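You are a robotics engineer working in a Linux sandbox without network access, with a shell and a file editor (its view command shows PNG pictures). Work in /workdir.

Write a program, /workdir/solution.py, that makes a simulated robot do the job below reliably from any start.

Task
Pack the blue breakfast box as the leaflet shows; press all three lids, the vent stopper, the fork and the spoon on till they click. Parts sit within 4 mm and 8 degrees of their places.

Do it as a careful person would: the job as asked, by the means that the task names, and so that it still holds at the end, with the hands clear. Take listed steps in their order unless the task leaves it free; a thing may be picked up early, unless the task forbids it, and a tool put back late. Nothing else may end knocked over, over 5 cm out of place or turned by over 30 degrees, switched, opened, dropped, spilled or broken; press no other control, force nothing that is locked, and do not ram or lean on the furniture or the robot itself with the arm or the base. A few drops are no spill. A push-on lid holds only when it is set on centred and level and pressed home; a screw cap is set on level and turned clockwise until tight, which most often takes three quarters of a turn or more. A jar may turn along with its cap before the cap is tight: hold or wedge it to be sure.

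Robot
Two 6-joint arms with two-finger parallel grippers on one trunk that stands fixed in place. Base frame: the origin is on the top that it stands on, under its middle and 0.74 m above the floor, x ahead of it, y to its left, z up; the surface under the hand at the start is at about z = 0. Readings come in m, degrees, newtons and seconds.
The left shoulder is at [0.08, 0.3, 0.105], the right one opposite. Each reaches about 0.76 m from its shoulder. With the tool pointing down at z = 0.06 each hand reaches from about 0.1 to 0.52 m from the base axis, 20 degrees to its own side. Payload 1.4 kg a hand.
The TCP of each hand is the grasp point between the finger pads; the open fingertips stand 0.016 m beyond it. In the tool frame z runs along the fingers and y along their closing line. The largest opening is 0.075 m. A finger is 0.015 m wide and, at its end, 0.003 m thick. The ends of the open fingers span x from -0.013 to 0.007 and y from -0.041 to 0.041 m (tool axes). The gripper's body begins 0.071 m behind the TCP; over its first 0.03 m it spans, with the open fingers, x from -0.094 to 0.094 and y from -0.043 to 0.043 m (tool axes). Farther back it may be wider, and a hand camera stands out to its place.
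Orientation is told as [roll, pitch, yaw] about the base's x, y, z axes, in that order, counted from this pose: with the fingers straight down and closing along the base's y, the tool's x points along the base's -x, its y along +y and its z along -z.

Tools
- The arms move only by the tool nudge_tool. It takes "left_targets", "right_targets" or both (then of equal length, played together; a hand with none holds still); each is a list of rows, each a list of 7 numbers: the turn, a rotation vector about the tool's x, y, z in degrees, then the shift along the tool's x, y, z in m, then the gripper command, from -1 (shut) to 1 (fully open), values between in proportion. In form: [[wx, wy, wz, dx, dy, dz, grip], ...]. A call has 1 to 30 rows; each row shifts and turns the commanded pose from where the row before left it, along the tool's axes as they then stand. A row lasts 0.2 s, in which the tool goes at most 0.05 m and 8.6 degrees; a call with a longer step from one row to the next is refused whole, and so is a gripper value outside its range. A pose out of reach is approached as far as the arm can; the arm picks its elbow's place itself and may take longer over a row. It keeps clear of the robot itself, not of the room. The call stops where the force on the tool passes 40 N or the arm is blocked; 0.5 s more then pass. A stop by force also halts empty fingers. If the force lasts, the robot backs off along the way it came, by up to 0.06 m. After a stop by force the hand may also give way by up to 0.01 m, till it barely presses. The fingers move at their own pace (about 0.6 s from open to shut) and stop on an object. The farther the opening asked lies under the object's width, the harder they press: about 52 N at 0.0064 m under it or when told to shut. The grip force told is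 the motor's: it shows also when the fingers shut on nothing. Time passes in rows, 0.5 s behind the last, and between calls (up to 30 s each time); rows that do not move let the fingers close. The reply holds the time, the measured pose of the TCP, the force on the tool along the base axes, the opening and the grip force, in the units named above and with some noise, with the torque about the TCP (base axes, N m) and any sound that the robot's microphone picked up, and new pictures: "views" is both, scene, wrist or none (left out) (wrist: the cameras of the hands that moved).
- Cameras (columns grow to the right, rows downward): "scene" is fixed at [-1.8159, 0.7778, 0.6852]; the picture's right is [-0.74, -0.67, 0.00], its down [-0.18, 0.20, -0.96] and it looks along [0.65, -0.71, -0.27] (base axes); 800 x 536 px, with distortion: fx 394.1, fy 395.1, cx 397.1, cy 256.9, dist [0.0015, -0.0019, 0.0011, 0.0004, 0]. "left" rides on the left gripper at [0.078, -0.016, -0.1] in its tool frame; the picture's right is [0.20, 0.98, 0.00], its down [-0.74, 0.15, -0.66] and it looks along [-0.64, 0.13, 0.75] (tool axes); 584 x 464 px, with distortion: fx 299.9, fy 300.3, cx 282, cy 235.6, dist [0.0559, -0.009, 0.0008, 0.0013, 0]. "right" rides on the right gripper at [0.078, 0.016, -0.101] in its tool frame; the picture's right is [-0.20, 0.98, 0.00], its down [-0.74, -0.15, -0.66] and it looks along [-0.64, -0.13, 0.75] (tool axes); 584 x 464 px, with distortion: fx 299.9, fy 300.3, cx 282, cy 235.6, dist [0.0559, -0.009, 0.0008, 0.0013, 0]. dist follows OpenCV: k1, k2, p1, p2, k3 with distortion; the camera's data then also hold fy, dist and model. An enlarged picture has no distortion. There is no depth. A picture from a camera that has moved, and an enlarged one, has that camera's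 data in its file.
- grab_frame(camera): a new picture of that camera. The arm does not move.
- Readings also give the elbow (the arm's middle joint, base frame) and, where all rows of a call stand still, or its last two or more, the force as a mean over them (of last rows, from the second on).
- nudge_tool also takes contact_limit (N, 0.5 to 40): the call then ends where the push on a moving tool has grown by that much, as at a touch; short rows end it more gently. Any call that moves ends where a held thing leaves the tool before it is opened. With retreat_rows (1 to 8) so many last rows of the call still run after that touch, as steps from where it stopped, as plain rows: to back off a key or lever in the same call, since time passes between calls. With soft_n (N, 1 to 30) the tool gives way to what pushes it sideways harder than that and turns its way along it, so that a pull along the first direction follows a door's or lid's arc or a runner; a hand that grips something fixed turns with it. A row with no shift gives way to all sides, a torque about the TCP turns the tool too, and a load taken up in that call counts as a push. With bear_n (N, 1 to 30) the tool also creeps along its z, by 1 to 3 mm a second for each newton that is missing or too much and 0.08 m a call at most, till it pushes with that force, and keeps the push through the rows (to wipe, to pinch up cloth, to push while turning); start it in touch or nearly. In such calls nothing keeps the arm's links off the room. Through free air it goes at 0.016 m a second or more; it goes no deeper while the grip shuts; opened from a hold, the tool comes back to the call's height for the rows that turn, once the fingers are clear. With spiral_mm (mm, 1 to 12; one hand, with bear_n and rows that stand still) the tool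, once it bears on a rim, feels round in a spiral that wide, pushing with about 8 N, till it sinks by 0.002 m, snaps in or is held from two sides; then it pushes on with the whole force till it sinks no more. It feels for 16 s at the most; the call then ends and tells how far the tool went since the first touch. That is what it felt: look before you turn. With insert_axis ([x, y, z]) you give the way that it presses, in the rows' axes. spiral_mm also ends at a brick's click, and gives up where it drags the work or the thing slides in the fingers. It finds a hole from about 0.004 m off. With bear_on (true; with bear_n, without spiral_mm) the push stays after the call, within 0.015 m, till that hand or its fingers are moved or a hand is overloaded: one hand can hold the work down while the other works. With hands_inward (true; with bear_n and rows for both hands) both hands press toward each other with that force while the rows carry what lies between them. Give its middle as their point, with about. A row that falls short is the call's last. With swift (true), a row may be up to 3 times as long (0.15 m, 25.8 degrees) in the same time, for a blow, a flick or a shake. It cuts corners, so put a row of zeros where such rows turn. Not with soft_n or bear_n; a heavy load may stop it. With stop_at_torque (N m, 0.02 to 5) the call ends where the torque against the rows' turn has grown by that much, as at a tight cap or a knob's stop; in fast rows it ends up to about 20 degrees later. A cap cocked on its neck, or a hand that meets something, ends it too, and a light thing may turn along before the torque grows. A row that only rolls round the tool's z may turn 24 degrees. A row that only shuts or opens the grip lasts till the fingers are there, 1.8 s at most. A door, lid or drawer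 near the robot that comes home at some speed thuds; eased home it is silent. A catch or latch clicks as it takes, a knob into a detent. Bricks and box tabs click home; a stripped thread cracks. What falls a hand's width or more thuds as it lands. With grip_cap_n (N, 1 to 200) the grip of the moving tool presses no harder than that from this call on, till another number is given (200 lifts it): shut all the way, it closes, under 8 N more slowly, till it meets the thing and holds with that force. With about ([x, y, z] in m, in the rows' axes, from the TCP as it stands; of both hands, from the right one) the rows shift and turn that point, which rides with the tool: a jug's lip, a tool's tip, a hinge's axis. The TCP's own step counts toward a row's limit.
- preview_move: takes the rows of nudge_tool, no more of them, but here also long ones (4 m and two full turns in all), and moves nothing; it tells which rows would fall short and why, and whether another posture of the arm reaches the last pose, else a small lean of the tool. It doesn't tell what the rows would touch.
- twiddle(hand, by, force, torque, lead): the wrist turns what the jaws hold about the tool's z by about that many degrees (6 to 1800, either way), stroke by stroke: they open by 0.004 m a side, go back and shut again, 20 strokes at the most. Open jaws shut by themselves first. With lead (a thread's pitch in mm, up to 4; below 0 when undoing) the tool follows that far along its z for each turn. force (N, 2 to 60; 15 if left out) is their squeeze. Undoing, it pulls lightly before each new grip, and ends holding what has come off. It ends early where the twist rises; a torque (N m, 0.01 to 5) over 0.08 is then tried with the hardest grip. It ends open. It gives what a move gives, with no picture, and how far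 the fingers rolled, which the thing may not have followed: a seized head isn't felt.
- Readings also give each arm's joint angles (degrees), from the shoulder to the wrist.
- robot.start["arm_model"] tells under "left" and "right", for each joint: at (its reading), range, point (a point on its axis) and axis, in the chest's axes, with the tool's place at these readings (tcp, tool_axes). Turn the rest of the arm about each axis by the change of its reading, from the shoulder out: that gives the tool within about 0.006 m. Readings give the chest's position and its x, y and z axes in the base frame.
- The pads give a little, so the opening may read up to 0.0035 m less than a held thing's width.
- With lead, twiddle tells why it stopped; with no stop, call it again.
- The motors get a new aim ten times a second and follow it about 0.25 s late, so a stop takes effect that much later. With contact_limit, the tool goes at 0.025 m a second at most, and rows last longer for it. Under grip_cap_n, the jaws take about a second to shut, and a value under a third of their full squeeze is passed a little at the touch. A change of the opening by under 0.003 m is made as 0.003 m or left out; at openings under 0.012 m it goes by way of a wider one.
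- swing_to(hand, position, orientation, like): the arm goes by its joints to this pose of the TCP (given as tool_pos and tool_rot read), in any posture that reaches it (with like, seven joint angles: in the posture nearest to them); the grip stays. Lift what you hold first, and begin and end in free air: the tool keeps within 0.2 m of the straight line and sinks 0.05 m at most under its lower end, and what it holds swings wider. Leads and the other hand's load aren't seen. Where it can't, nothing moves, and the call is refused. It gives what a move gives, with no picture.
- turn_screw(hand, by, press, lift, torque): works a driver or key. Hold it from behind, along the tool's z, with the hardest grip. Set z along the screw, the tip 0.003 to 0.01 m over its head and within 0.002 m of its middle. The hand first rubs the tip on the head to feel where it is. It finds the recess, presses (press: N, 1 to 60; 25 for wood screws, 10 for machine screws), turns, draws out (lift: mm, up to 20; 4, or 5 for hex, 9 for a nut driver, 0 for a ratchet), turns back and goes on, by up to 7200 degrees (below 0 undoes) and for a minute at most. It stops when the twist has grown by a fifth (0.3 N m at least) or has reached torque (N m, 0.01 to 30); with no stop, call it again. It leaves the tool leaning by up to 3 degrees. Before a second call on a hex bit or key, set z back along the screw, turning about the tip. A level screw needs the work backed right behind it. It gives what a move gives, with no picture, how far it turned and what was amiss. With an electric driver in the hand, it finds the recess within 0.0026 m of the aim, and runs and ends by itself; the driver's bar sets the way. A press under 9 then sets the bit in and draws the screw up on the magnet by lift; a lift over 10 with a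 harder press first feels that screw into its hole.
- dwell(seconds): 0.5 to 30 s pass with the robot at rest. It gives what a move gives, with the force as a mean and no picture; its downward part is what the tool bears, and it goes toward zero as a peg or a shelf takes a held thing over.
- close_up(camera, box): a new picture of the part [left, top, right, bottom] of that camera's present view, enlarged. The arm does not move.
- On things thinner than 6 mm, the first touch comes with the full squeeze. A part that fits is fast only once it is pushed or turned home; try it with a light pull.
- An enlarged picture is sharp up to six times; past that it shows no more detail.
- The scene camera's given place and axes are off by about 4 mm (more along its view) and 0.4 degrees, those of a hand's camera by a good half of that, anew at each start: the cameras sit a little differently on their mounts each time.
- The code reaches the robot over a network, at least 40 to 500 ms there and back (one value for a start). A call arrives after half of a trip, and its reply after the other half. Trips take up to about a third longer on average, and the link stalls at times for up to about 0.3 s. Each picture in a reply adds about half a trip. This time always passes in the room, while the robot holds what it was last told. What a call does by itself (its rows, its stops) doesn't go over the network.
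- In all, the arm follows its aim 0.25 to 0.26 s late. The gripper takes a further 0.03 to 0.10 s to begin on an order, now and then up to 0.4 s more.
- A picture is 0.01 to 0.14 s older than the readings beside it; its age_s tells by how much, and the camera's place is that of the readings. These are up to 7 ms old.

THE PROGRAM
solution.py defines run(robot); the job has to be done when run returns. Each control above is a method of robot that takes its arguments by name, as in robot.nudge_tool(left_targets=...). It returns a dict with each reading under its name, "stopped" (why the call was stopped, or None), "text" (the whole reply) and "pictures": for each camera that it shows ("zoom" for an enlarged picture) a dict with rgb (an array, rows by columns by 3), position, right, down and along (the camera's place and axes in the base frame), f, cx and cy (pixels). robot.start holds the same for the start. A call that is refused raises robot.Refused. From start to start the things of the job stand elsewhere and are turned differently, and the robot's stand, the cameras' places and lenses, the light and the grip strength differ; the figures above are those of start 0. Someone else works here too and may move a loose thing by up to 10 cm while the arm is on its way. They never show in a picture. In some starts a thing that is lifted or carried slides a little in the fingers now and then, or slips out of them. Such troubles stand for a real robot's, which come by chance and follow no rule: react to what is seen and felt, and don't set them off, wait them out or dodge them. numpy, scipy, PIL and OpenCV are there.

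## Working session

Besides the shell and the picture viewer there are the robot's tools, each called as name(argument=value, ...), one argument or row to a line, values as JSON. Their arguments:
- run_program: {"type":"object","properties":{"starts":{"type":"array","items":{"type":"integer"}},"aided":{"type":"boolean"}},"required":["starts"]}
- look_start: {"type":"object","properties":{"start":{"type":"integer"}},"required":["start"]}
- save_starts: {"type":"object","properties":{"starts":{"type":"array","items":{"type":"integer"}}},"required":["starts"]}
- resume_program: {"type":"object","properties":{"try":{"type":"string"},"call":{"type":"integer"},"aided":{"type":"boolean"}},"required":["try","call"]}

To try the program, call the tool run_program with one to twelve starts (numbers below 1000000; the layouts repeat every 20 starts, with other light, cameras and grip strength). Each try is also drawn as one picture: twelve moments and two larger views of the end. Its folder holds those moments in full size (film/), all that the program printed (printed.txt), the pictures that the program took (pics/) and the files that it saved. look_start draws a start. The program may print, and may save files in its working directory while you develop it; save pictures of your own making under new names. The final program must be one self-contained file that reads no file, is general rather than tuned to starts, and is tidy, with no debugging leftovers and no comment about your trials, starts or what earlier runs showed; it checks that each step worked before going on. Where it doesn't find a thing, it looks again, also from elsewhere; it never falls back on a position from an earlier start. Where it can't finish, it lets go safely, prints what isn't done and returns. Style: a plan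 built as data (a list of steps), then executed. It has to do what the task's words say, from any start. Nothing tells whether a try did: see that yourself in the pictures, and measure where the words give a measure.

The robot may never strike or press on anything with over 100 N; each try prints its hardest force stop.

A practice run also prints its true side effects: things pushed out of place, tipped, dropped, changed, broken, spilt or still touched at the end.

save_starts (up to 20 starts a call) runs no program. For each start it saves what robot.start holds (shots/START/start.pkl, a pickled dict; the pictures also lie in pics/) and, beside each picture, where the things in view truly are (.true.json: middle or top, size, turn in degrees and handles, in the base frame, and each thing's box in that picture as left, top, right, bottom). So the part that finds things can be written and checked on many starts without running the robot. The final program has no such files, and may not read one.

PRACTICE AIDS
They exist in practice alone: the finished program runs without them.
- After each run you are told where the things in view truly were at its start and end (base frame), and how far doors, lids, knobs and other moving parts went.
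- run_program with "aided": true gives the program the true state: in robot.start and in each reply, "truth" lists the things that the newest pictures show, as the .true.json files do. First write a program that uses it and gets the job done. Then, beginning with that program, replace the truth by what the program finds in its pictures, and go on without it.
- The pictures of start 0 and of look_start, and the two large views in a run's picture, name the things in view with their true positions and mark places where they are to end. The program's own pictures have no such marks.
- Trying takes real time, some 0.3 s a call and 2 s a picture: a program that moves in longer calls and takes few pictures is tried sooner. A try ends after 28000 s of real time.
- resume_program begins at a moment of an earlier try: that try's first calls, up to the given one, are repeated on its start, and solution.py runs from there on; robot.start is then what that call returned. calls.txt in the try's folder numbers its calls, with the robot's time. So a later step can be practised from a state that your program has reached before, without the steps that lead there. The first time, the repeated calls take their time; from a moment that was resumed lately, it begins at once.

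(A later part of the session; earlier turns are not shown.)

```bash
cd /workdir; cat src/d_parts.py src/d_tint.py
```

```text
def slab(length, width, radius, low, high, steps=4):
    return prism(ring(length, width, radius, 0, steps=steps), low, high)


def plate(length):
    """A divider's plate, with its chamfered corners."""
    side = ((length / 2 - 2, 0), (length / 2, 2), (length / 2, 43.6), (length / 2 - 2, 45.6))
    return np.array([(x, sign * y, z) for x in (-1.5, 1.5) for sign in (1, -1) for y, z in side])


def mirrored(*solids):
    """The solids and their mirror images in y."""
    return [np.array(solid, float) * [1, side, 1] for solid in solids for side in (1, -1)]


def cuts(*levels):
    """A finger's solids from its (z, back, thickness) levels."""
    faces = [block((back, 7), (0, thickness), [z]) for z, back, thickness in levels]
    return [np.vstack(pair) for pair in zip(faces, faces[1:])]


FINGER = cuts((16, -6, 3), (-15, -33, 8.5), (-38, -54, 20), (-44, -76, 24), (-60, -98, 36), (-85, -98, 45))
FINGERS = [Shape([solid * [1, side, 1] for solid in FINGER]) for side in (1, -1)]
PALM = Shape([block((-85, 10), (-60, 60), (-100, -65))], spacing=8)
BRACKET = Shape([block((-75, 98), (-43, 43), (-125, -85)), block((-80, -5), (-38, 38), (-205, -125))], spacing=10)
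LINK = Shape([lathe((80, 0), (80, 130), steps=8)], spacing=50)
TIP = np.vstack([block((-5.6, 5.55), (37.5, 40.25), [14.75]), block((-27.6, 5.8), (37.6, 44.5), [-10.25])])
FINGERTIPS = Shape(mirrored(TIP), spacing=1.0, keep=lambda a, b: max(a[2], b[2]) > 0)


def hand_shapes(tool, opening):
    return [(FINGERS[0], tool @ shift(y=opening / 2)), (FINGERS[1], tool @ shift(y=-opening / 2)), (PALM, tool)]


BOX = Shape([block((-93, 93), (-59, 59), (0, 4)), block((93.2, 95.6), (-56, 56), (0, 56)),
             block((-95.6, -93.2), (-56, 56), (0, 56)), block((89.5, 94), (-5.5, 5.5), (0, 52)),
             *mirrored(block((-90, 90), (59.2, 61.6), (0, 56)), block((14.5, 25.5), (55.5, 60), (0, 52)),
                       *(prism([(88 * s, 59.2), (90 * s, 61.6), (95.6 * s, 56), (93.2 * s, 54)], 0, 56) for s in (1, -1)))],
            outline=[slab(191.2, 123.2, 8, 14, 56)], loops=[ring(186.4, 118.4, 5.6, 56)], spacing=4,
            keep=lambda a, b: max(a[2], b[2]) > 50)
LONG_DIVIDER = Shape([plate(116), *mirrored(block((0, 5.5), (2, 5), (0, 45)))], outline=[plate(116)])
SHORT_DIVIDER = Shape([plate(70)])
POT = Shape([lathe((40.5, 0), (41.8, 0.8), (42.4, 35.8))], loops=[oval(38, 38, 35.8)])
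POT_LID = Shape([lathe((48.3, 0), (48.3, 9.5), (47.8, 10.1), (46.8, 10.3))])
SANDWICH = Shape([np.vstack([slab(96.8, 43.3, 5, 1.5, 29.5, 2), slab(93.8, 40.3, 4, 0, 31, 2)])], smooth=True)
FORK_PRINT = np.array([(-68.5, -3.3), (19, -3.3), (35.2, -12.2), (42, -12.2), (42, 12.2), (35.2, 12.2), (19, 3.3), (-68.5, 3.3)])
LID_PLATE = slab(199.1, 131.3, 8.5, 0, 11.1)
BOX_LID = Shape([LID_PLATE, bar((-30, 30), (-6, 6), (10, 31), 1),
                 *mirrored(*(block((x - 3, x + 3), (33.7, 52.3), (11, 22)) for x in (-57, 12)))], outline=[LID_PLATE],
                loops=[oval(48.8, 29.6, 11.1, 43.9, 43), np.c_[FORK_PRINT - [0, 43], [11.1] * 8], oval(8.8, 8.8, 11.1, 74, steps=12)])
STOPPER = Shape([lathe((18.4, 5), (18.4, 15), (17.2, 16.4), (14.4, 17)), lathe((8, 0), (8, 5), steps=12)], spacing=1.5)
STEM = bar((-68.5, 20), (-6, 6), (0, 9), 0.8)
FORK = Shape([STEM, prism(np.vstack(mirrored([(19, 5, 0), (35.5, 12.2, 0), (68.5, 11, 0)])), 2.5, 6.5)],
             smooth=True, spacing=2.5, keep=lambda a, b: min(a[0], b[0]) < 60)
SPOON = Shape([STEM, np.vstack([oval(48.5, 30, 8.5, 44), oval(48.5, 30, 7, 44), oval(29, 18, 2, 44)])], smooth=True, spacing=2.5)
BOARD = Shape([slab(300, 300, 15, 0, 10)], spacing=8, smooth=True)
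LEAFLET = Shape([np.vstack([block((-96.5, 96.5), (-210, 210), [0]), block((44, 50), (-210, 210), [265])])], spacing=10)
HOLDER = Shape([block((-9, 9), (-5, 5), (0, 16))])
RAIL = Shape([block((-3, 3), (-32, 32), (-8, 0))])
POLE = Shape([lathe((120, 0), (120, 90), steps=12), lathe((90, 0), (90, 600), steps=12)], spacing=20)
FOOT = Shape([block((-45, 45), (-105, 105), (0, 22)), block((-45, 45), (-45, 45), (0, 120))], spacing=10)


@dataclass(eq=False)
class Kind:
    """What things of one kind have in common; lengths in mm.

    period: the turn after which it is the same (0 if round).
    floor, level: the usual height of its underside, and the height over that at which it is looked for.
    lean: how far it may lean, in degrees.
    reach: how far from a first guess its edges are looked for.
    marks: pairs of points that differ in lightness unless it is half a turn off.
    lies: how it rests when tipped over.
    grips: where the fingertips go, the turn of their closing line from y (None: any) and the width there.
    squeeze, give, shut: the grip's most force in N, how much narrower that makes it, and the opening asked.
    stands: the fixtures that it rests in at first.
    """
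    shape: Shape
    period: float
    floor: float
    level: float
    grips: tuple = ()
    squeeze: float = 200
    give: float = 2
    shut: float = 0
    lean: float = 0.3
    reach: float = 12
    marks: tuple = ()
    lies: tuple = ()
    stands: tuple = ()


def streak(start, end, aside):
    """Points along a line, each paired with one beside it."""
    line = np.linspace(start, end, 8)
    return np.stack([line, line + aside], axis=1) * MM


HALF, WHOLE = np.pi, 2 * np.pi
SLOTS = [streak((91, 0, 25), (91, 0, 50), (0, aside, 0)) for aside in (14, -14)] + [
    streak((20, y, 25), (20, y, 50), (aside, 0, 0)) for y in (-57, 57) for aside in (14, -14)]
RIBS = [streak((3.5, y, 45), (5, y, 45), (0, 4 * y, 0)) for y in (-3.5, 3.5)]
PRINTS = [streak((30, 43, 11), (58, 43, 11), (0, -21, 0)), streak((72, 0, 11), (76, 0, 11), (0, 12, 0))]
CUTLERY_GRIPS = [((-20, 0, z), 0, 12) for z in (0, 3)]
RAILS = [(RAIL, shift(x * MM)) for x in (-55, 15)]
KINDS = {
    'leaflet': Kind(LEAFLET, HALF, 0, 0, reach=25),
    'board': Kind(BOARD, HALF / 2, 0, 10),
    'box': Kind(BOX, WHOLE, 0, 40, marks=SLOTS),
    'long divider': Kind(LONG_DIVIDER, WHOLE, 10, 45, [((0, y, 31), 90, 3) for y in (-22, 22)], reach=3, marks=RIBS,
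                         stands=[(HOLDER, shift(y=y * MM)) for y in (-35, 35)]),
    'short divider': Kind(SHORT_DIVIDER, HALF, 10, 45, [((0, y, 31), 90, 3) for y in (0, -10, 10)], reach=3,
                          stands=[(HOLDER, shift(y=y * MM)) for y in (-21, 21)]),
    'pot': Kind(POT, 0, 5, 20, [((0, 0, 23), None, 41)], 10, lean=8, lies=[shift(-18 * MM, 0, 21 * MM) @ spin(1, HALF / 2)]),
    'pot lid': Kind(POT_LID, 0, 5, 7, [((0, 0, 3.5), None, 48)], lean=8),
    'sandwich': Kind(SANDWICH, HALF, 5, 25, [((x, 0, 21), 0, 43) for x in (0, -10, 10)], 6, 6, 38, lean=8),
    'box lid': Kind(BOX_LID, WHOLE, 8, 10, [((0, 0, 15), 0, 12)], lean=4, marks=PRINTS),
    'stopper': Kind(STOPPER, 0, 2, 12, [((0, 0, 8), None, 18)], lean=8, reach=8),
    'fork': Kind(FORK, WHOLE, 18, 5, CUTLERY_GRIPS, lean=1, stands=RAILS),
    'spoon': Kind(SPOON, WHOLE, 18, 5, CUTLERY_GRIPS, lean=1, stands=RAILS),
}


# ------------------------------------------------------------------- colours

GREYS = ('dark', 'grey', 'pale', 'white')


def is_wood(rgb):
    red, green, blue = np.moveaxis(rgb.astype(np.float32) + 1, -1, 0)
    return (red > 1.2 * blue) & (red < 2.6 * blue) & (green > 0.55 * red) & (green < 0.92 * red) & (red > 50)


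def likeness(rgb, wood, colour):
    """How much each pixel looks like the colour, judged against the wood in the same camera."""
    r, g, b = np.moveaxis(np.log((cv2.GaussianBlur(rgb, (0, 0), 0.7) + np.float32(4)) / np.float32(wood + 4)), -1, 0)
    red, yellow, light = r - g, g - b, g
    warm, hue = red + yellow, yellow - red
    grey = ramp(warm, -0.12, -0.25) * ramp(warm, -1.05, -0.9)
    orange = ramp(red - 0.35 * yellow, 0.08, 0.15) * ramp(red, 0.08, 0.18)
    return {
        'wood': lambda: is_wood(rgb),
        'dark': lambda: ramp(light, -0.2, -0.8),
        'grey': lambda: grey * ramp(hue, 0.45, 0.3),
        'pale': lambda: grey * ramp(light - np.minimum(warm + 0.5, 0) * 2, -0.55, -0.2),
        'white': lambda: grey * ramp(light, -0.1, 0.2),
        'ridge': lambda: grey * ramp(light - cv2.morphologyEx(light, cv2.MORPH_OPEN, np.ones((11, 11))), 0.05, 0.3),
        'warm': lambda: ramp(warm, -0.3, -0.1) * ramp(light, -1.6, -1.2),
        'blue': lambda: ramp(warm, -0.55, -0.8),
        'green': lambda: ramp(hue, 0.3, 0.55) * ramp(red, -0.08, -0.18),
        'red': lambda: ramp(hue, -0.3, -0.55),
        'orange': lambda: orange * ramp(hue, -0.38, -0.22),
        'toast': lambda: ramp(hue, 0.04, 0.12) * ramp(yellow, -0.06, 0.04) * ramp(red, -0.28, -0.18) * (1 - orange),
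    }[colour]()
```

```bash
cd /workdir; cat src/e_view.py src/f_calib.py
```

```text
# ------------------------------------------------------------------ pictures

class View:
    """An undistorted picture from a hand camera."""

    def __init__(self, model, q, opening, picture):
        self.model, self.q, self.opening = model, q, opening
        self.rgb = cv2.GaussianBlur(picture['rgb'], (0, 0), 0.6)
        self.f, self.centre = picture['f'], np.array([picture['cx'], picture['cy']])
        self.size = np.array(self.rgb.shape[1::-1])
        self.masks, self.load = {}, []
        self.place(model.tool(self.q) @ model.mount)

    def place(self, camera):
        self.camera, self.eye = camera, camera[:3, 3]
        self.tool = camera @ inverse(self.model.mount)

    def pixels(self, points):
        local = (points - self.eye) @ self.camera[:3, :3]
        return local[..., :2] / np.maximum(local[..., 2:], 1e-3) * self.f + self.centre

    def rays(self, pixels):
        """The ways to these pixels, in the camera's axes."""
        return np.c_[(pixels - self.centre) / self.f, np.ones(len(pixels))]

    def sample(self, image, points):
        """An image's values at a table of points."""
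        return cv2.remap(image, self.pixels(points).astype(np.float32), None, cv2.INTER_LINEAR,
                         borderMode=cv2.BORDER_REPLICATE)

    def shows(self, points, screens, margin=1.5 * MM):
        """Which points are in the picture and clear of the screens, given as (shape, pose)."""
        pixels = self.pixels(points)
        shown = ((pixels > 4) & (pixels < self.size - 5)).all(1)
        for shape, T in screens:
            local = inverse(T)
            shown[shown] = ~shape.hides(apply(local, self.eye)[0], apply(local, points[shown]), margin)
        return shown

    def hand(self):
        return hand_shapes(self.tool, self.opening) + self.load

    def mask(self, colour):
        """How much each pixel looks like the colour, from 0 to 1."""
        if colour not in self.masks:
            self.masks[colour] = (255 * likeness(self.rgb, self.model.wood, colour)).astype(np.uint8)
        return self.masks[colour].astype(np.float32) / 255


@dataclass
class Guess:
    """A shape's pose, with its doubt about and along the axes of a frame."""
    shape: Shape
    colour: str
    pose: np.ndarray
    doubt: np.ndarray
    frame: np.ndarray = None
    seen: float = 0.0
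    match: float = 0.0
    covariance: np.ndarray = None


def doubt(lean, yaw, side, height):
    """A doubt from its values in degrees and mm."""
    return np.array([lean * DEG, lean * DEG, yaw * DEG, side * MM, side * MM, height * MM])


def trace(view, guess, screens, reach):
    """Looks for the guess's edges within reach.

    Gives the edge points on the shape, the planes through the eye on which they
    were found, the weight and precision of each, and whether its colour is right.
    """
    shape, T = guess.shape, guess.pose
    index, outward, outer = shape.edges(apply(inverse(T), view.eye)[0], 5 / view.f)
    coarse = reach > 3 * MM
    keep = view.shows(apply(T, shape.points[index]), screens) & (outer | (not coarse))
    if keep.sum() < 3:
        return None
    index, outward, outer = index[keep], outward[keep] @ T[:3, :3].T, outer[keep]
    points, along = apply(T, shape.points[index]), shape.tangents[index] @ T[:3, :3].T
    ray = points - view.eye
    pixel = norm(ray) / view.f
    span = np.maximum(reach, 4.5 * pixel)
    steps = np.linspace(-1, 1, 29)
    lines = points[:, None] + (span[:, None] * steps)[..., None] * outward[:, None]
    colours = sum(view.sample(view.rgb, lines + side * along[:, None]).astype(np.float32)
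                  for side in (-0.7 * MM, 0, 0.7 * MM)) / 3
    like = view.sample(view.mask(guess.colour), lines)
    change = gaussian_filter1d(colours, 1.4, axis=1, order=1) / (colours.mean((1, 2), keepdims=True) + 30)
    if guess.colour not in GREYS:
        change[outer] -= 0.8 * change[outer].mean(2, keepdims=True)
    edge = norm(change)
    drop = np.maximum(-gaussian_filter1d(like, 2.0, axis=1, order=1) * 5, 0)
    signal = drop if coarse else edge
    score = signal if coarse else signal * np.where(outer[:, None], 20 + 40 * drop, 20 - 15 * drop)
    peak = (signal >= np.roll(signal, 1, 1)) & (signal > np.roll(signal, -1, 1)) & (np.abs(steps) < 0.9)
    best = (peak * score * np.exp(-1.5 * steps ** 2)).argmax(1).clip(1, len(steps) - 2)
    before, top, after = (signal[np.arange(len(best)), best + i] for i in (-1, 0, 1))
    offset = steps[best] + (after - before) / np.maximum(2 * top - before - after, 1e-6) / 28
    planes = unit(outward - (offset.clip(-1, 1) * span / (ray * ray).sum(1))[:, None] * ray)
    lengths = shape.lengths[index] * norm(np.cross(along, unit(ray)))
    found = ramp(score[np.arange(len(best)), best], 0.1, 0.5) * peak.any(1)
    precision = np.hypot(0.3 * reach, 0.6 * pixel)
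    right = np.where(outer, like[:, 6:12].max(1), np.nan)
    return shape.points[index], planes @ view.camera[:3, :3], lengths, found, precision, right


def fit(views, guesses, screens=(), reach=10 * MM, loose=(), hand=True):
    """Moves the guesses, and the loose views, until the edges lie on those seen.

    Each has seven unknowns: its turn, its shift and how much larger its outline looks than it is.
    """
    frames = [shift(*apply(g.pose, g.shape.middle)[0]) if g.frame is None else g.frame for g in guesses]
    frames += [frames[0]] * len(loose)
    doubts = np.c_[[g.doubt for g in guesses] + [doubt(0.6, 0.6, 6, 4)] * len(loose), [0.25 * MM] * len(frames)].ravel()
    homes = [g.pose for g in guesses] + [v.camera for v in loose]
    errors = np.zeros((len(frames), 7))
    reaches = [r for r in reach * 0.6 ** np.arange(9) if r > 1.2 * MM] + [1.2 * MM, 1 * MM]
    for reach in reaches:
        traces = []
        for view, (i, guess) in product(views, enumerate(guesses)):
            others = [(g.shape, g.pose) for g in guesses if g is not guess] + (view.hand() if hand else [])
            traces.append((view, i, trace(view, guess, others + list(screens), reach)))
        for _ in range(3):
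            normal, pull = np.diag(doubts ** -2), -errors.ravel() / doubts ** 2
            tally = np.zeros((len(guesses), 4))
            for view, i, (local, planes, lengths, found, precision, right) in (t for t in traces if t[2]):
                points, planes, outer = apply(guesses[i].pose, local), planes @ view.camera[:3, :3].T, np.isfinite(right)
                miss = (planes * (points - view.eye)).sum(1) + outer * errors[i, 6]
                slope = np.zeros((len(points), len(frames), 7))
                slope[:, i, 6] = outer
                for k, sign in [(i, 1)] + [(len(guesses) + n, -1) for n, v in enumerate(loose) if v is view]:
                    axes, origin = frames[k][:3, :3], frames[k][:3, 3] + frames[k][:3, :3] @ errors[k, 3:6]
                    slope[:, k, :6] = sign * np.c_[np.cross(points - origin, planes) @ axes, planes @ axes]
                slope = slope.reshape(len(points), -1)
                weight = found * lengths / (8 * MM) / (precision ** 2 + miss ** 2)
                normal += slope.T @ (weight[:, None] * slope)
                pull -= slope.T @ (weight * miss)
                tally[i] += [lengths.sum(), lengths @ (found * (np.abs(miss) < 2 * precision)), lengths @ outer, np.nansum(lengths * right)]
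            for k, step in enumerate(np.linalg.solve(normal, pull).reshape(-1, 7)):
                errors[k] = np.r_[rotvec(turn(step[:3]) @ turn(errors[k, :3])), errors[k, 3:] + step[3:]]
                moved = frames[k] @ untwist(errors[k, :6]) @ inverse(frames[k]) @ homes[k]
                if k < len(guesses):
                    guesses[k].pose = moved
                else:
                    loose[k - len(guesses)].place(moved)
    for i, (guess, (seen, found, outer, right)) in enumerate(zip(guesses, tally)):
        guess.seen, guess.match = seen, found / (seen + 1e-9) * (right + 1e-9) / (outer + 1e-9)
        guess.covariance = np.linalg.inv(normal)[7 * i:7 * i + 6, 7 * i:7 * i + 6]


# --------------------------------------------------------------- calibration

def grain(view):
    """Features of the wood: their places on the table, their rays and their descriptors."""
    size, step = 720, 1 * MM
    corner = view.eye[:2] + 0.12 * view.camera[:2, 2] - size * step / 2
    to_rays = inverse(view.camera)[:3] @ [[step, 0, corner[0]], [0, step, corner[1]], [0, 0, 0], [0, 0, 1]]
    to_pixels = np.array([[view.f, 0, view.centre[0]], [0, view.f, view.centre[1]], [0, 0, 1]]) @ to_rays
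    wood = cv2.erode(is_wood(cv2.GaussianBlur(view.rgb, (0, 0), 2)).astype(np.float32), np.ones((5, 5)))
    grey, wood = (cv2.warpPerspective(image, to_pixels, (size, size), flags=cv2.INTER_CUBIC | cv2.WARP_INVERSE_MAP)
                  for image in (np.log(view.rgb.sum(2, dtype=np.float32) + 10), wood))
    rows, columns = np.ogrid[:size, :size]
    wood = ((wood > 0.9) & (to_rays[2, 0] * columns + to_rays[2, 1] * rows + to_rays[2, 2] > 0.05)).astype(np.float32)
    grey -= cv2.GaussianBlur(grey * wood, (0, 0), 8) / (cv2.GaussianBlur(wood, (0, 0), 8) + 1e-4)
    keys, descriptors = cv2.SIFT_create(1200, contrastThreshold=0.01, edgeThreshold=14).detectAndCompute(
        np.clip(128 + 700 * grey * wood, 0, 255).astype(np.uint8), cv2.erode(wood, np.ones((7, 7))).astype(np.uint8))
    spots = np.array([k.pt for k in keys]).reshape(-1, 2)
    rays = np.c_[spots, np.ones(len(spots))] @ to_rays.T
    return spots * step + corner, rays / rays[:, 2:], descriptors


def common_grain(views):
    """Spots of the table seen twice: the numbers of the two views and the two rays."""
    features, matcher, pairs = [grain(view) for view in views], cv2.BFMatcher(), []
    for (i, first), (j, second) in combinations(enumerate(features), 2):
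        near = cdist(first[0], second[0]) < 0.08
        if near.sum() < 100:
            continue
        best = matcher.knnMatch(first[2], second[2], k=2, mask=near.astype(np.uint8))
        both = np.array([(m[0].queryIdx, m[0].trainIdx) for m in best
                         if len(m) == 2 and m[0].distance < 0.8 * m[1].distance])
        if len(both) >= 16:
            agree = cv2.findHomography(first[0][both[:, 0]], second[0][both[:, 1]], cv2.RANSAC, 1.2 * MM)[1]
            both = both[agree.ravel() > 0]
        if len(both) >= 16:
            pairs += [(i, j, first[1][a], second[1][b]) for a, b in both[::1 + len(both) // 40]]
    return [np.array(column) for column in zip(*pairs)]


def mount_by_fingers(views):
    """The mount's error as the open fingertips show it, and the root of its weight."""
    view = copy(views[0])
    view.rgb, view.masks = np.mean([v.rgb for v in views], axis=0).astype(np.uint8), {}
    tips = Guess(FINGERTIPS, 'dark', view.tool, Model.DOUBT[12:18], view.camera)
    fit([view], [tips], reach=7 * MM, hand=False)
    mount = inverse(tips.pose) @ view.camera
    weight = np.linalg.inv(tips.covariance) - np.diag(tips.doubt ** -2 * 0.999)
    return twist(inverse(view.model.told_mount) @ mount), np.linalg.cholesky(weight).T * (tips.match > 0.3)


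def calibrate(sets):
    """Fits each arm's model to its set of views, so that all agree on the table's grain."""
    views, models = sum(sets, []), [own[0].model for own in sets]
    for model, own in zip(models, sets):
        colours = np.vstack([v.rgb[::4, ::4].reshape(-1, 3) for v in own])
        model.wood = np.median(colours[is_wood(colours)], axis=0)
    fingers = [mount_by_fingers(own) for own in sets]
    first, second, first_rays, second_rays = common_grain(views) or [np.zeros(0, int)] * 2 + [np.zeros((0, 3))] * 2
    count = len(models) * len(Model.USUAL)

    def cameras(x):
        for model, errors in zip(models, x[:count].reshape(len(models), -1)):
            model.set(Model.USUAL + Model.DOUBT * errors)
        T = np.concatenate([m.tool(np.array([v.q for v in own])) @ m.mount for m, own in zip(models, sets)])
        own = x[count:].reshape(-1, 6) * doubt(0.08, 0.1, 0.4, 0.4)
        T[:, :3, :3] = Rotation.from_rotvec(own[:, :3]).as_matrix() @ T[:, :3, :3]
        T[:, :3, 3] += own[:, 3:]
        return T

    def misses(x):
        T = cameras(x)
        ways = np.einsum('nij,nj->ni', T[first, :3, :3], first_rays)
        spots = T[first, :3, 3] - ways * T[first, 2, 3:] / ways[:, 2:]
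        seen = np.einsum('nji,nj->ni', T[second, :3, :3], spots - T[second, :3, 3])
        miss = (seen / seen[:, 2:] - second_rays)[:, :2].ravel() / 0.0015
        mounts = [root @ (m.errors[12:18] - mount) for m, (mount, root) in zip(models, fingers)]
        return np.concatenate([miss / (1 + miss ** 2 / 4) ** 0.33, x, *mounts])

    x = least_squares(misses, np.zeros(count + 6 * len(views)), max_nfev=30, ftol=1e-4).x
    for view, camera in zip(views, cameras(x)):
        view.place(camera)
    return np.bincount(np.r_[first, second], minlength=len(views))
```

```bash
cd /workdir; cat src/g_world.py src/h_arm.py
```

```text
# ------------------------------------------------------------- finding things

CELL = 3 * MM
CORNER, CELLS = np.array([-0.09, -0.75]), (270, 500)
FLOORS = np.array([0, 10, 18]) * MM


@dataclass(eq=False)
class Thing:
    name: str
    kind: Kind
    colour: str
    pose: np.ndarray = None
    parent: 'Thing' = None
    seat: np.ndarray = None
    lost: bool = False

    @property
    def root(self):
        return self.parent.root if self.parent else self

    @property
    def base(self):
        """The large thing that this is, or that it sits in."""
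        return self if self.kind.shape.radius > 0.1 else self.parent.base

    @property
    def middle(self):
        return apply(self.pose, self.kind.shape.middle)[0]


def plan_map(views, colour, z):
    """How well the views agree that the colour is at height z, for each cell of the table."""
    total, weights = np.zeros((2, *CELLS[::-1]), np.float32)
    rows, columns = np.ogrid[:CELLS[1], :CELLS[0]]
    for view in views:
        to_rays = inverse(view.camera)[:3] @ [[CELL, 0, CORNER[0]], [0, CELL, CORNER[1]], [0, 0, z], [0, 0, 1]]
        to_pixels = np.array([[view.f, 0, view.centre[0]], [0, view.f, view.centre[1]], [0, 0, 1]]) @ to_rays
        free = np.ones(view.size[::-1], np.float32)
        for shape, T in view.hand():
            for solid in shape.solids:
                cv2.fillConvexPoly(free, cv2.convexHull(view.pixels(apply(T, solid)).astype(np.int32)), 0)
        like, free = (cv2.warpPerspective(image, to_pixels, CELLS, flags=cv2.INTER_LINEAR | cv2.WARP_INVERSE_MAP)
                      for image in (cv2.blur(view.mask(colour), (3, 3)), cv2.erode(free, np.ones((7, 7)))))
        depth = to_rays[2, 0] * columns + to_rays[2, 1] * rows + to_rays[2, 2]
        away = np.hypot(columns * CELL + CORNER[0] - view.eye[0], rows * CELL + CORNER[1] - view.eye[1])
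        weight = free * (depth > 0.02) / (1 + (away / 0.3) ** 4)
        total += like * weight
        weights += weight
    return total / (weights + 0.05)


def footprint(shape, T, corner=CORNER, cells=CELLS):
    """The cells that a shape covers."""
    image = np.zeros(cells[::-1], np.float32)
    for solid in [shape.corners] if shape is BOX else shape.solids:
        outline = np.round((apply(T, solid)[:, :2] - corner) / CELL * 16).astype(np.int32)
        cv2.fillConvexPoly(image, cv2.convexHull(outline), 1, shift=4)
    return image


def seeds(votes, shape, rest, period, count):
    """The poses at which the shape's footprint fits the votes best."""
    size = int(shape.radius / CELL) + 7
    yaws = np.linspace(-period / 2, period / 2, int(period * shape.radius / (8 * MM)) + 1, endpoint=False)
    best, best_yaw = np.zeros((2, *votes.shape), np.float32)
    for yaw in yaws:
        inside = footprint(shape, spin(2, yaw) @ rest, -size * CELL, (2 * size + 1,) * 2)
        around = cv2.dilate(inside, np.ones((9, 9))) - cv2.dilate(inside, np.ones((3, 3)))
        score = cv2.filter2D(votes, -1, inside / inside.sum() - 0.7 * around / around.sum(), borderType=cv2.BORDER_CONSTANT)
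        best_yaw[score > best] = yaw
        best = np.maximum(best, score)
    found, top = [], best.max()
    while len(found) < count and best.max() > max(0.15, top / 2):
        row, column = np.unravel_index(best.argmax(), best.shape)
        found.append(shift(*CORNER + CELL * np.array([column, row])) @ spin(2, best_yaw[row, column]) @ rest)
        cv2.circle(best, (int(column), int(row)), max(size // 2, 8), 0, -1)
    return found


def nearest(views, point, count=5):
    """The views that show the point from closest by."""
    shown = [v for v in views if v.shows(point[None], [(PALM, v.tool)])[0] and norm(v.eye - point) < 0.55]
    return sorted(shown, key=lambda v: norm(v.eye - point) / v.f)[:count]


def contrast(views, marks, T, screens):
    """How much the pairs of marks differ in lightness."""
    total = 0
    for view, pairs in product(views, marks):
        points = apply(T, pairs)
        shown = view.shows(points.reshape(-1, 3), view.hand() + screens, -0.5 * MM).reshape(-1, 2).all(1)
        light = np.log(view.sample(view.rgb, points).sum(2, dtype=float) + 30)
        total += abs(shown @ (light[:, 0] - light[:, 1])) * view.f / norm(view.eye - points[0, 0])
    return total


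def merit(guess):
    """A match counts for less where little of the shape was seen."""
    return guess.match * guess.seen / (guess.seen + 0.7 * guess.shape.radius)


class World:
    """The things on the table and where they are thought to be."""

    def __init__(self, things):
        self.things = {name: Thing(name, KINDS[kind], colour) for name, kind, colour in things}
        self.fixtures = []
        self.table = np.ones(CELLS[::-1], np.float32)

    def __getitem__(self, name):
        return self.things[name]

    def shapes(self, *without):
        return self.fixtures + [(t.kind.shape, t.pose) for t in self.things.values() if t.pose is not None and t not in without]

    def family(self, thing):
        """The thing and all that is packed together with it."""
        return [other for other in self.things.values() if other.root is thing.root]

    def move(self, thing, T):
        """Gives a thing a new pose and carries its family along."""
        for other in self.family(thing):
            if other is not thing:
                other.pose = T @ inverse(thing.pose) @ other.pose
        thing.pose = T

    def over_box(self, thing):
        return (np.abs(apply(inverse(self['box'].pose), thing.middle)[0]) < [0.11, 0.08, 0.15]).all()

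    def tint(self, thing):
        """The colour to look for; the box's light takes the yellow out of toast."""
        return 'warm' if thing.colour == 'toast' and self.over_box(thing) else thing.colour

    def screens(self, *without):
        return [(shape, T) for shape, T in self.shapes(*without) if shape not in (BOARD, FOOT, HOLDER, RAIL)]

    def survey(self, views):
        """Maps the table and looks for all things that have not been found."""
        self.bare = cv2.morphologyEx((plan_map(views, 'wood', 0) > 0.7).astype(np.uint8), cv2.MORPH_OPEN, np.ones((9, 9)))
        self.table = cv2.fillConvexPoly(np.zeros_like(self.table), cv2.convexHull(cv2.findNonZero(self.bare)), 1)
        for large, small in ((1, 0.25), (0.25, 0.1), (0.1, 0.06), (0.06, 0)):
            self.search([t for t in self.things.values() if t.pose is None and large > t.kind.shape.radius > small], views)
        self.fixtures += [(shape, t.pose @ T) for t in self.things.values() if t.pose is not None for shape, T in t.kind.stands]

    def search(self, things, views):
        """Looks all over the views for the things; gives those that were found."""
        tried = {(t.kind, t.colour): t for t in things}
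        lost = [other for thing in things for other in self.family(thing)]
        tried = {key: self.candidates(thing, views, lost) for key, thing in tried.items()}
        found = {}
        for guess, thing in sorted(((g, t) for t in things for g in tried[t.kind, t.colour]), key=lambda c: -merit(c[0])):
            middle = apply(guess.pose, guess.shape.middle)
            taken = any(t.colour == thing.colour and g.shape.distance(apply(inverse(g.pose), middle))[0] < 10 * MM
                        for t, g in found.items())
            if thing not in found and not taken and merit(guess) > 0.25:
                found[thing] = guess
                self.move(thing, self.way_round(thing, guess.pose, views))
        for thing in found:
            guess = self.measure(thing, views, thing.pose, 3 * MM, self.family(thing))
            self.move(thing, (guess if thing.parent else self.settle(thing, views, guess)).pose)
        return list(found)

    def way_round(self, thing, T, views):
        """T or T half a turn round, whichever the thing's marks speak for."""
        ways = [T, T @ spin(2, HALF)] if thing.kind.marks else [T]
        if len(self.family(thing)) > 1:
            return max(ways, key=lambda T: T[:3, 0] @ thing.pose[:3, 0])
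        near = nearest(views, apply(T, thing.kind.shape.middle)[0], 8)
        return max(ways, key=lambda T: contrast(near, thing.kind.marks, T, []))

    def candidates(self, thing, views, lost):
        kind = thing.kind
        floor = thing.pose[2, 3] if thing.parent else kind.floor * MM
        votes = plan_map(views, 'ridge' if kind.reach < 5 else thing.colour, floor + kind.level * MM) * self.table
        for other in self.things.values():
            if other not in lost and other.pose is not None and other.kind.shape is not BOARD:
                if other.colour == thing.colour or other.kind.shape is LEAFLET:
                    votes *= 1 - cv2.dilate(footprint(other.kind.shape, other.pose), np.ones((5, 5)))
        rests = [(np.eye(4), HALF if kind.marks else kind.period)] + [(T, WHOLE) for T in kind.lies]
        return [self.measure(thing, views, shift(z=floor) @ T, kind.reach * MM, lost)
                for rest, period in rests for T in seeds(votes, kind.shape, rest, period, 3)]

    def measure(self, thing, views, T, reach, without):
        """Fits a thing to the views, beginning at the pose T."""
        kind = thing.kind
        guess = Guess(kind.shape, thing.colour, T, doubt(kind.lean, 10, 20, 1 + min(kind.lean * 2, 5)))
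        near = views if kind.shape.radius > 0.2 else nearest(views, apply(T, kind.shape.middle)[0])
        fit(near, [guess], self.screens(*without), reach)
        return guess

    def settle(self, thing, views, guess):
        """The guess laid flat on the nearest floor, if that fits the views about as well."""
        shape = thing.kind.shape
        rest = min((np.eye(4), *thing.kind.lies), key=lambda rest: lean_of(guess.pose @ inverse(rest)))
        T = spin(2, yaw_of(guess.pose @ inverse(rest))) @ rest
        offset = apply(guess.pose, shape.middle)[0] - apply(T, shape.middle)[0]
        offset[2] = FLOORS[np.abs(FLOORS - offset[2]).argmin()]
        flat = Guess(shape, thing.colour, shift(*offset) @ T, doubt(0.05, 5, 5, 0.3))
        fit(nearest(views, thing.middle), [flat], self.screens(thing), 3 * MM)
        return flat if flat.match > guess.match - 0.04 and shape.radius < 0.2 else guess

    def spots(self, thing):
        """Poses in which a thing could be set down on a free, flat piece of the table or a board."""
        shape, size = thing.kind.shape, int(thing.kind.shape.radius / CELL) + 8
        boards = sum(footprint(*item) for item in self.shapes() if item[0] is BOARD) > 0
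        free = sum(footprint(*item) for item in self.shapes(thing) if item[0] is not BOARD) == 0
        found = []
        for T in spin(2, np.arange(0, thing.kind.period or 0.1, 30 * DEG)):
            room = cv2.dilate(footprint(shape, T, -size * CELL, (2 * size + 1,) * 2), np.ones((9, 9))).astype(np.uint8)
            for floor, cells in zip(FLOORS, (~boards & (self.bare > 0), boards)):
                fits = cv2.erode((cells & free).astype(np.uint8), room)[::8, ::8]
                found += [shift(*CORNER + 8 * CELL * cell, floor) @ T for cell in np.argwhere(fits.T)]
        return np.array(found).reshape(-1, 4, 4)


# -------------------------------------------------------------------- moving

OPEN = 0.075
FINGER_SKIN = FINGERS[0].skin(3 * MM)
BODY_SKIN = np.vstack([PALM.skin(15 * MM), BRACKET.skin(15 * MM)])
LINK_SKIN = LINK.skin(30 * MM)
CARRY = np.radians([-18, 100, 84])
MIRROR = {'left': np.ones(6), 'right': np.array([-1, 1, 1, 1, -1, -1])}


def gaps(points, shapes, limit, table=True):
    """For each set of points, its least distance from the table and the shapes, up to a limit."""
    least = np.minimum(points[..., 2] + (not table), limit)
    low, high = points.min((0, 1)) - limit, points.max((0, 1)) + limit
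    for shape, T in shapes:
        corners = apply(T, shape.corners)
        if (corners.min(0) < high).all() and (corners.max(0) > low).all():
            local = apply(inverse(T), points)
            near = ((local > shape.low - limit) & (local < shape.high + limit)).all(-1)
            least[near] = np.minimum(least[near], shape.distance(local[near]))
    return least.min(1)


class Arm:
    """One arm. Poses are true poses of the tool, as the calibrated model gives them."""

    def __init__(self, robot, hand):
        self.robot, self.hand = robot, hand
        self.model = Model(robot.start, hand)
        self.reply = robot.start
        self.aim, self.opening = read_pose(robot.start, hand), OPEN
        self.held, self.in_hand, self.gripped, self.snapped = None, None, 0.0, False
        picture = robot.start['pictures'][hand]
        self.size, self.f = np.array(picture['rgb'].shape[1::-1]), picture['f']

    def reading(self, name):
        return self.reply[f'{self.hand}_{name}']

    @property
    def q(self):
        return self.model.chain.solve(read_pose(self.reply, self.hand))

    @property
    def tool(self):
        return self.model.tool(self.q)

    @cached_property
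    def stances(self):
        """Many postures with the hand over the table, and the camera's pose in each."""
        low, high = np.radians([(-100, -60, 45, 120, -70, -110), (70, 50, 150, 200, 70, 110)])
        q = np.random.default_rng(0).uniform(low, high, (300000, 6)) * MIRROR[self.hand]
        q[:, 3] -= q[:, 1] + q[:, 2]
        q = q[self.margin(q) > 4 * DEG]
        tools = self.model.tool(q)
        high = tools[:, 2, 3] > 0.09
        return q[high], tools[high] @ self.model.mount

    def links(self, q):
        """The poses of the pieces that make up the arm from the shoulder to the wrist."""
        shoulder, elbow, end = (self.model.foot @ T for T in self.model.chain.frames(q)[:3])
        return [shoulder @ shift(z=0.15), elbow, elbow @ shift(z=0.14), end @ shift(z=-0.02)]

    def shapes(self, q=None):
        """The shapes of the arm and its load, now or in the posture q."""
        q = self.q if q is None else q
        tool = self.model.tool(q)
        load = [(self.held.kind.shape, tool @ self.in_hand)] if self.held else []
        return hand_shapes(tool, self.reading('width')) + [(BRACKET, tool)] + [(LINK, T) for T in self.links(q)] + load

    def skin(self, q, opening, load=()):
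        """Points on the arm, and on its load, for each posture."""
        finger = FINGER_SKIN + [0, opening / 2, 0]
        hand = np.vstack([finger, finger * [1, -1, 1], BODY_SKIN, *load])
        return np.concatenate([apply(self.model.tool(q), hand)] + [apply(T, LINK_SKIN) for T in self.links(q)], axis=1)

    def margin(self, q):
        """How far the joints are from their limits, and the elbow from straight."""
        low, high = self.model.chain.limits.T
        straight = q[..., 2] - self.model.chain.crank - 20 * DEG
        return np.nan_to_num(np.minimum(np.minimum(q - low, high - q).min(-1), straight), nan=-1)

    def grips(self, kind, width):
        """Whether the fingers press on something about as wide as this."""
        narrower = width - self.reading('width')
        return self.reading('gripper_force') > 0.8 and -4 * MM < narrower < min((kind.give + 4) * MM, 0.7 * width)

    def send(self, path, touching=False, **options):
        """Leads the tool through read poses; gives why it was stopped, if it was.

        In free air the steps count from where the tool is, which makes up for its sag;
        in touch they count from where it was last aimed.
        """
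        rows, last = [], self.aim if touching else read_pose(self.reply, self.hand)
        for T in path:
            whole = twist(inverse(last) @ T)
            count = int(max(norm(whole[:3]) / (8 * DEG), norm(whole[3:]) / 0.045)) + 1
            for i in range(count):
                step = twist(inverse(untwist(whole * i / count)) @ untwist(whole * (i + 1) / count))
                rows.append([*np.degrees(step[:3]).tolist(), *step[3:].tolist(), 2 * min(self.opening / OPEN, 1) - 1])
            last = T
        for i in range(0, len(rows), 30):
            self.reply = self.robot.nudge_tool(**{self.hand + '_targets': rows[i:i + 30]}, **options)
            self.snapped |= any(word in str(self.reply.get('heard')) for word in ('snap', 'click'))
            self.aim = read_pose(self.reply, self.hand) if self.reply['stopped'] else last
            if self.held:
                self.held.pose = self.tool @ self.in_hand
                if 'left the tool' in str(self.reply['stopped']) or not self.grips(self.held.kind, self.gripped):
                    self.held.lost, self.held = True, None
                    raise Setback('the hand is empty')
            if self.reply['stopped']:
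                return self.reply['stopped']

    def follow(self, joints, **options):
        if (self.margin(joints) < -15 * DEG).any():
            raise Setback('a pose is out of reach')
        return self.send(self.model.chain.forward(joints), **options)

    def grip(self, opening, **options):
        self.opening = opening
        return self.send([self.aim], touching=True, **options)

    def height_over(self, T):
        return self.tool[2, 3] - T[2, 3]

    def plumb(self, T, step=5 * MM, **options):
        """Moves the tool onto the vertical through T, and then along it to T."""
        height = self.height_over(T)
        heights = np.linspace(height, 0, int(abs(height) / step) + 2)[1:]
        return self.follow(self.model.joints(np.array([shift(z=z) @ T for z in heights])), **options)

    def rise(self, height):
        """Lifts the tool straight up, as far as the joints let it."""
        heights = [z for z in np.arange(height, 0, -5 * MM) if self.margin(self.model.joints(shift(z=z) @ self.tool)) > -2 * DEG]
        if heights:
            self.plumb(shift(z=heights[0]) @ self.tool, 12 * MM)

    def lower(self, T, *pauses):
        """Lowers the tool gently onto T, setting it in line at each pause; gives how far above T it ends.

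        Friction can stop the arm too, so a stop counts only if a short push gets no further.
        """
        for pause in [p for p in pauses if p < self.height_over(T) - 1 * MM] + [0]:
            goal = shift(z=pause) @ T
            while self.plumb(goal, contact_limit=15) and self.height_over(goal) > 2 * MM:
                before = self.height_over(goal)
                self.plumb(shift(z=max(before - 6 * MM, 0)) @ goal)
                if before - self.height_over(goal) < 2.5 * MM or self.height_over(goal) < 2 * MM:
                    break
            if self.height_over(goal) > 3 * MM:
                self.ease()
                break
        return self.height_over(T)

    def press(self):
        """Pushes the load straight down, harder and harder, until it snaps in."""
        q, chain, aim = self.q, self.model.chain, self.aim
        wind_up = chain.wind_up(q, self.in_hand[:3, 3])
        for force in range(10, 71, 5):
            if self.snapped or self.send([chain.forward(q + force * wind_up)] * 2, touching=True):
                break
            note('press', force, twist(inverse(chain.forward(q)) @ chain.forward(self.q)))
            if self.reading('ft_force')[2] > 36:
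                break
        self.ease()

    def ease(self):
        """Takes the push off."""
        self.send([read_pose(self.reply, self.hand)] * 2, touching=True)

    def roomiest(self, T, width, shapes):
        """The opening at which the fingers, with the tool at T, are farthest from both a part and the shapes."""
        plays = np.arange(1.5, 7, 0.5) * MM
        fingers = np.array([FINGER_SKIN + [0, width / 2 + play, 0] for play in plays])
        room = gaps(apply(T, np.concatenate([fingers, fingers * [1, -1, 1]], axis=1)), shapes, 8 * MM, table=False)
        return max(width + 2 * plays[np.minimum(room, plays).argmax()], 12.5 * MM)

    def lifted(self, q, share):
        """The posture q with the hand drawn up and in."""
        return np.r_[q[0], q[1:4] + share * (CARRY - q[1:4]), q[4:]]

    def route(self, goal, shapes):
        """A way through joint space that keeps clear of the shapes, lifted as far as that takes."""
        load = [apply(self.in_hand, self.held.kind.shape.skin(10 * MM))] if self.held else []
        start, routes = self.q, []
        for lift in (0, 0.1, 0.2, 0.35, 0.6, 1):
            corners = [start, self.lifted(start, lift), self.lifted(goal, lift), goal]
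            path = np.vstack([np.linspace(a, b, int(np.abs(b - a).max() / 0.09) + 2)[1:]
                              for a, b in zip(corners, corners[1:]) if (a != b).any()])
            room = gaps(self.skin(np.vstack([start, path]), max(self.opening, self.reading('width')), load), shapes, 30 * MM)
            steps = np.arange(len(room))
            wanted = np.minimum(np.minimum(room[0] + 4 * MM * steps, room[-1] + 4 * MM * steps[::-1]), 28 * MM)
            routes.append(((room - wanted).min() + 3 * MM, path))
            if routes[-1][0] > 0:
                return path
        return max(routes, key=lambda route: route[0])[1]

    def look(self, points=None):
        """A picture, enlarged to the points if there are any."""
        low, high = np.zeros(2), self.size
        if points is not None:
            local = apply(inverse(self.tool @ self.model.mount), points)
            pixels = local[:, :2] / local[:, 2:].clip(1e-3) * self.f + self.size / 2
            half = self.size * np.clip((np.ptp(pixels, axis=0) / self.size).max() / 2 + 0.06, 0.15, 0.5)
            middle = np.clip((pixels.min(0) + pixels.max(0)) / 2, half, self.size - half)
            low, high = middle - half, middle + half
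        picture = self.robot.close_up(camera=self.hand, box=np.r_[low, high].astype(int).tolist())['pictures']['zoom']
        return View(self.model, self.q, self.reading('width'), picture)
```

```bash
cd /workdir; cat src/i_holds.py src/k_plan.py
```

```text
# ---------------------------------------------------------- choosing a hold

PITCHES = np.radians([0, -10, 10, -20, 20, -30, 30, -45, 45])
ROUND = np.arange(24) * 15 * DEG
HOVER, PLAY = 60 * MM, 3 * MM
RELAY = 3.0


@dataclass
class Carry:
    """How an arm takes a part somewhere: the tool's pose on the part, and the part's new pose."""
    cost: float
    arm: Arm = None
    hold: np.ndarray = None
    width: float = 0.0
    seat: np.ndarray = None
    relay: bool = False


def holds(kind):
    """The poses of the tool on a part, with the width and the cost of each."""
    found = []
    for rank, (tip, line, width) in enumerate(kind.grips):
        for yaw, pitch in product(ROUND if line is None else line * DEG + np.array([0, HALF]), PITCHES):
            low_corner = shift(np.clip(pitch / (20 * DEG), -1, 1) * 4 * MM, 0, -16 * MM)
            found.append((shift(*np.array(tip) * MM) @ spin(2, yaw) @ DOWN @ spin(1, pitch) @ low_corner, width * MM, 0.1 * (rank > 0)))
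    return [np.array(column) for column in zip(*found)]


def alike(kind, T):
    """The poses that are as good as T."""
    return T @ spin(2, np.arange(0, WHOLE - 0.01, kind.period) if kind.period else ROUND)


def reach_cost(arm, tools, rise):
    """The cost of coming down on each tool pose from rise above; inf where the joints can't."""
    margin = np.minimum(arm.margin(arm.model.joints(tools)), arm.margin(arm.model.joints(shift(z=rise) @ tools)))
    slant = np.arccos(np.clip(-tools[..., 2, 2], -1, 1))
    cost = (slant / (25 * DEG)) ** 2 + 0.6 * ramp(tools[..., 2, 0], 0, -0.5) + 2 * ramp(margin, 12 * DEG, 0) ** 2
    return np.where((margin > 3 * DEG) & (slant < 60 * DEG), cost, np.inf)


def strain(arm, tools, opening, rise, shapes):
    """The cost of reaching each tool pose, and of the little room that the hand has there."""
    flat = tools.reshape(-1, 4, 4)
    _, first, back = np.unique(flat.reshape(-1, 16).round(4) + 0.0, axis=0, return_index=True, return_inverse=True)
    cost = reach_cost(arm, flat[first], rise)
    able = np.flatnonzero(np.isfinite(cost))
    for some in np.array_split(able, len(able) // 40 + 1) if len(able) else ():
        room = gaps(arm.skin(arm.model.joints(flat[first[some]]), opening), shapes, 8 * MM)
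        cost[some] += np.where(room > 0, 3 * ramp(room, 4 * MM, 0) ** 2 + 0.4 * ramp(room, 8 * MM, 4 * MM), np.inf)
    return cost[back].reshape(tools.shape[:-2])


def choose_carry(world, arms, thing, goals, rise, tried):
    """The best way to take a part to one of the goals, or else to a spot from which it can be taken there.

    Holds like those that were tried in vain cost more.
    """
    grips, widths, ranks = holds(thing.kind)
    width = widths[0]
    picks = [strain(arm, thing.pose @ grips, width + (2 * MM if thing.parent else 2 * PLAY), HOVER, world.shapes()) + ranks for arm in arms]
    puts = [strain(arm, goals[:, None] @ grips, width + 2 * MM - thing.kind.give * MM / 2, rise, world.shapes(thing)) for arm in arms]
    jaws = np.array([(x, y, z) for x in (-5 * MM, 5 * MM) for y in np.linspace(-0.5, 0.5, 25) * width for z in (0, 15 * MM)])
    caught = gaps(apply(thing.pose @ grips, jaws), world.screens(thing, thing.parent), 1 * MM, table=False) < 0
    picks = [np.where(caught, np.inf, pick) for pick in picks]
    for carry in tried:
        picks[arms.index(carry.arm)] += 1.5 * ramp(norm(rotvec(inverse(carry.hold) @ grips)), 90 * DEG, 0)
    carries = []
    for arm, pick, put in zip(arms, picks, puts):
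        way, grip = np.unravel_index((pick + put).argmin(), put.shape)
        carries.append(Carry(pick[grip] + put[way, grip], arm, grips[grip], width, goals[way]))
    direct = min(carries, key=lambda carry: carry.cost)
    if direct.cost < min(map(np.min, picks)) + min(map(np.min, puts)) + RELAY or thing.parent or thing.kind.shape in (LONG_DIVIDER, SHORT_DIVIDER):
        return direct
    spots = world.spots(thing)
    spots = spots[np.argsort(norm(spots[:, :2, 3] - goals[0, :2, 3]))[:600]]
    spots = spots[::1 + len(spots) // 150]
    rough = [reach_cost(arm, spots[:, None] @ grips, HOVER) for arm in arms]
    if not thing.kind.period:
        rough = [np.tile(cost.reshape(len(spots), len(ROUND), -1).min(1), len(ROUND)) for cost in rough]
    rough = (np.min([(cost + pick).min(1) for cost, pick in zip(rough, picks)], axis=0)
             + np.min([(cost + put.min(0)).min(1) for cost, put in zip(rough, puts)], axis=0))
    for spot in spots[np.argsort(rough)[:6]]:
        ways = alike(thing.kind, spot)
        there = [strain(arm, ways[:, None] @ grips, width + 2 * PLAY, HOVER, world.shapes(thing)) for arm in arms]
        onward = min((cost + put.min(0)).min() for cost, put in zip(there, puts))
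        for arm, pick, put in zip(arms, picks, there):
            way, grip = np.unravel_index((pick + put).argmin(), put.shape)
            carries.append(Carry(pick[grip] + put[way, grip] + onward + RELAY / 2, arm, grips[grip], width, ways[way], True))
    return min(carries, key=lambda carry: carry.cost)


# ---------------------------------------------------------------------- plan

@dataclass
class Step:
    """Seats a part in another; the seat is x, y, z in mm and a turn in degrees.

    clear, meet: how far above its seat it is clear of everything, and first meets what takes it, in mm.
    """
    part: str
    into: str
    seat: tuple
    clear: float
    meet: float
    play: float
    clicks: bool = False

    @property
    def pose(self):
        return shift(*np.array(self.seat[:3]) * MM) @ spin(2, self.seat[3] * DEG)


THINGS = [
    ('leaflet', 'leaflet', 'white'), ('one board', 'board', 'grey'), ('other board', 'board', 'grey'),
    ('box', 'box', 'blue'), ('box lid', 'box lid', 'pale'),
    ('long divider', 'long divider', 'pale'), ('short divider', 'short divider', 'pale'),
    ('first sandwich', 'sandwich', 'toast'), ('second sandwich', 'sandwich', 'toast'),
    ('red pot', 'pot', 'red'), ('red pot lid', 'pot lid', 'red'),
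    ('green pot', 'pot', 'green'), ('green pot lid', 'pot lid', 'green'),
    ('stopper', 'stopper', 'orange'), ('fork', 'fork', 'orange'), ('spoon', 'spoon', 'orange'),
]

PLAN = [
    Step('long divider', 'box', (20.1, 0, 4, 0), 52, 50, 3.5),
    Step('short divider', 'box', (57.5, 0, 4, 90), 52, 50, 3.5),
    Step('red pot', 'box', (58, -30.5, 4, 0), 52, 0, 2.9),
    Step('green pot', 'box', (58, 30.5, 4, 0), 52, 0, 2.9),
    Step('red pot lid', 'red pot', (0, 0, 28, 0), 25, 8, 2.3, clicks=True),
    Step('green pot lid', 'green pot', (0, 0, 28, 0), 25, 8, 2.3, clicks=True),
    Step('first sandwich', 'box', (-37.5, -27, 5, 0), 51, 0, 2.5),
    Step('second sandwich', 'box', (-37.5, 27, 5, 0), 51, 0, 2.5),
    Step('box lid', 'box', (0, 0, 47.5, 0), 15, 9, 5, clicks=True),
    Step('stopper', 'box lid', (74, 0, 6, 0), 25, 5, 5, clicks=True),
    Step('fork', 'box lid', (0, -43, 15, 0), 20, 7, 5, clicks=True),
    Step('spoon', 'box lid', (0, 43, 15, 0), 20, 7, 5, clicks=True),
]


def run(robot):
    packer = Packer(robot)
    packer.survey()
    for step in PLAN:
        if not packer.do(step):
            print('not done:', step.part)
            return
    for arm in packer.arms:
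        packer.park(arm)
```

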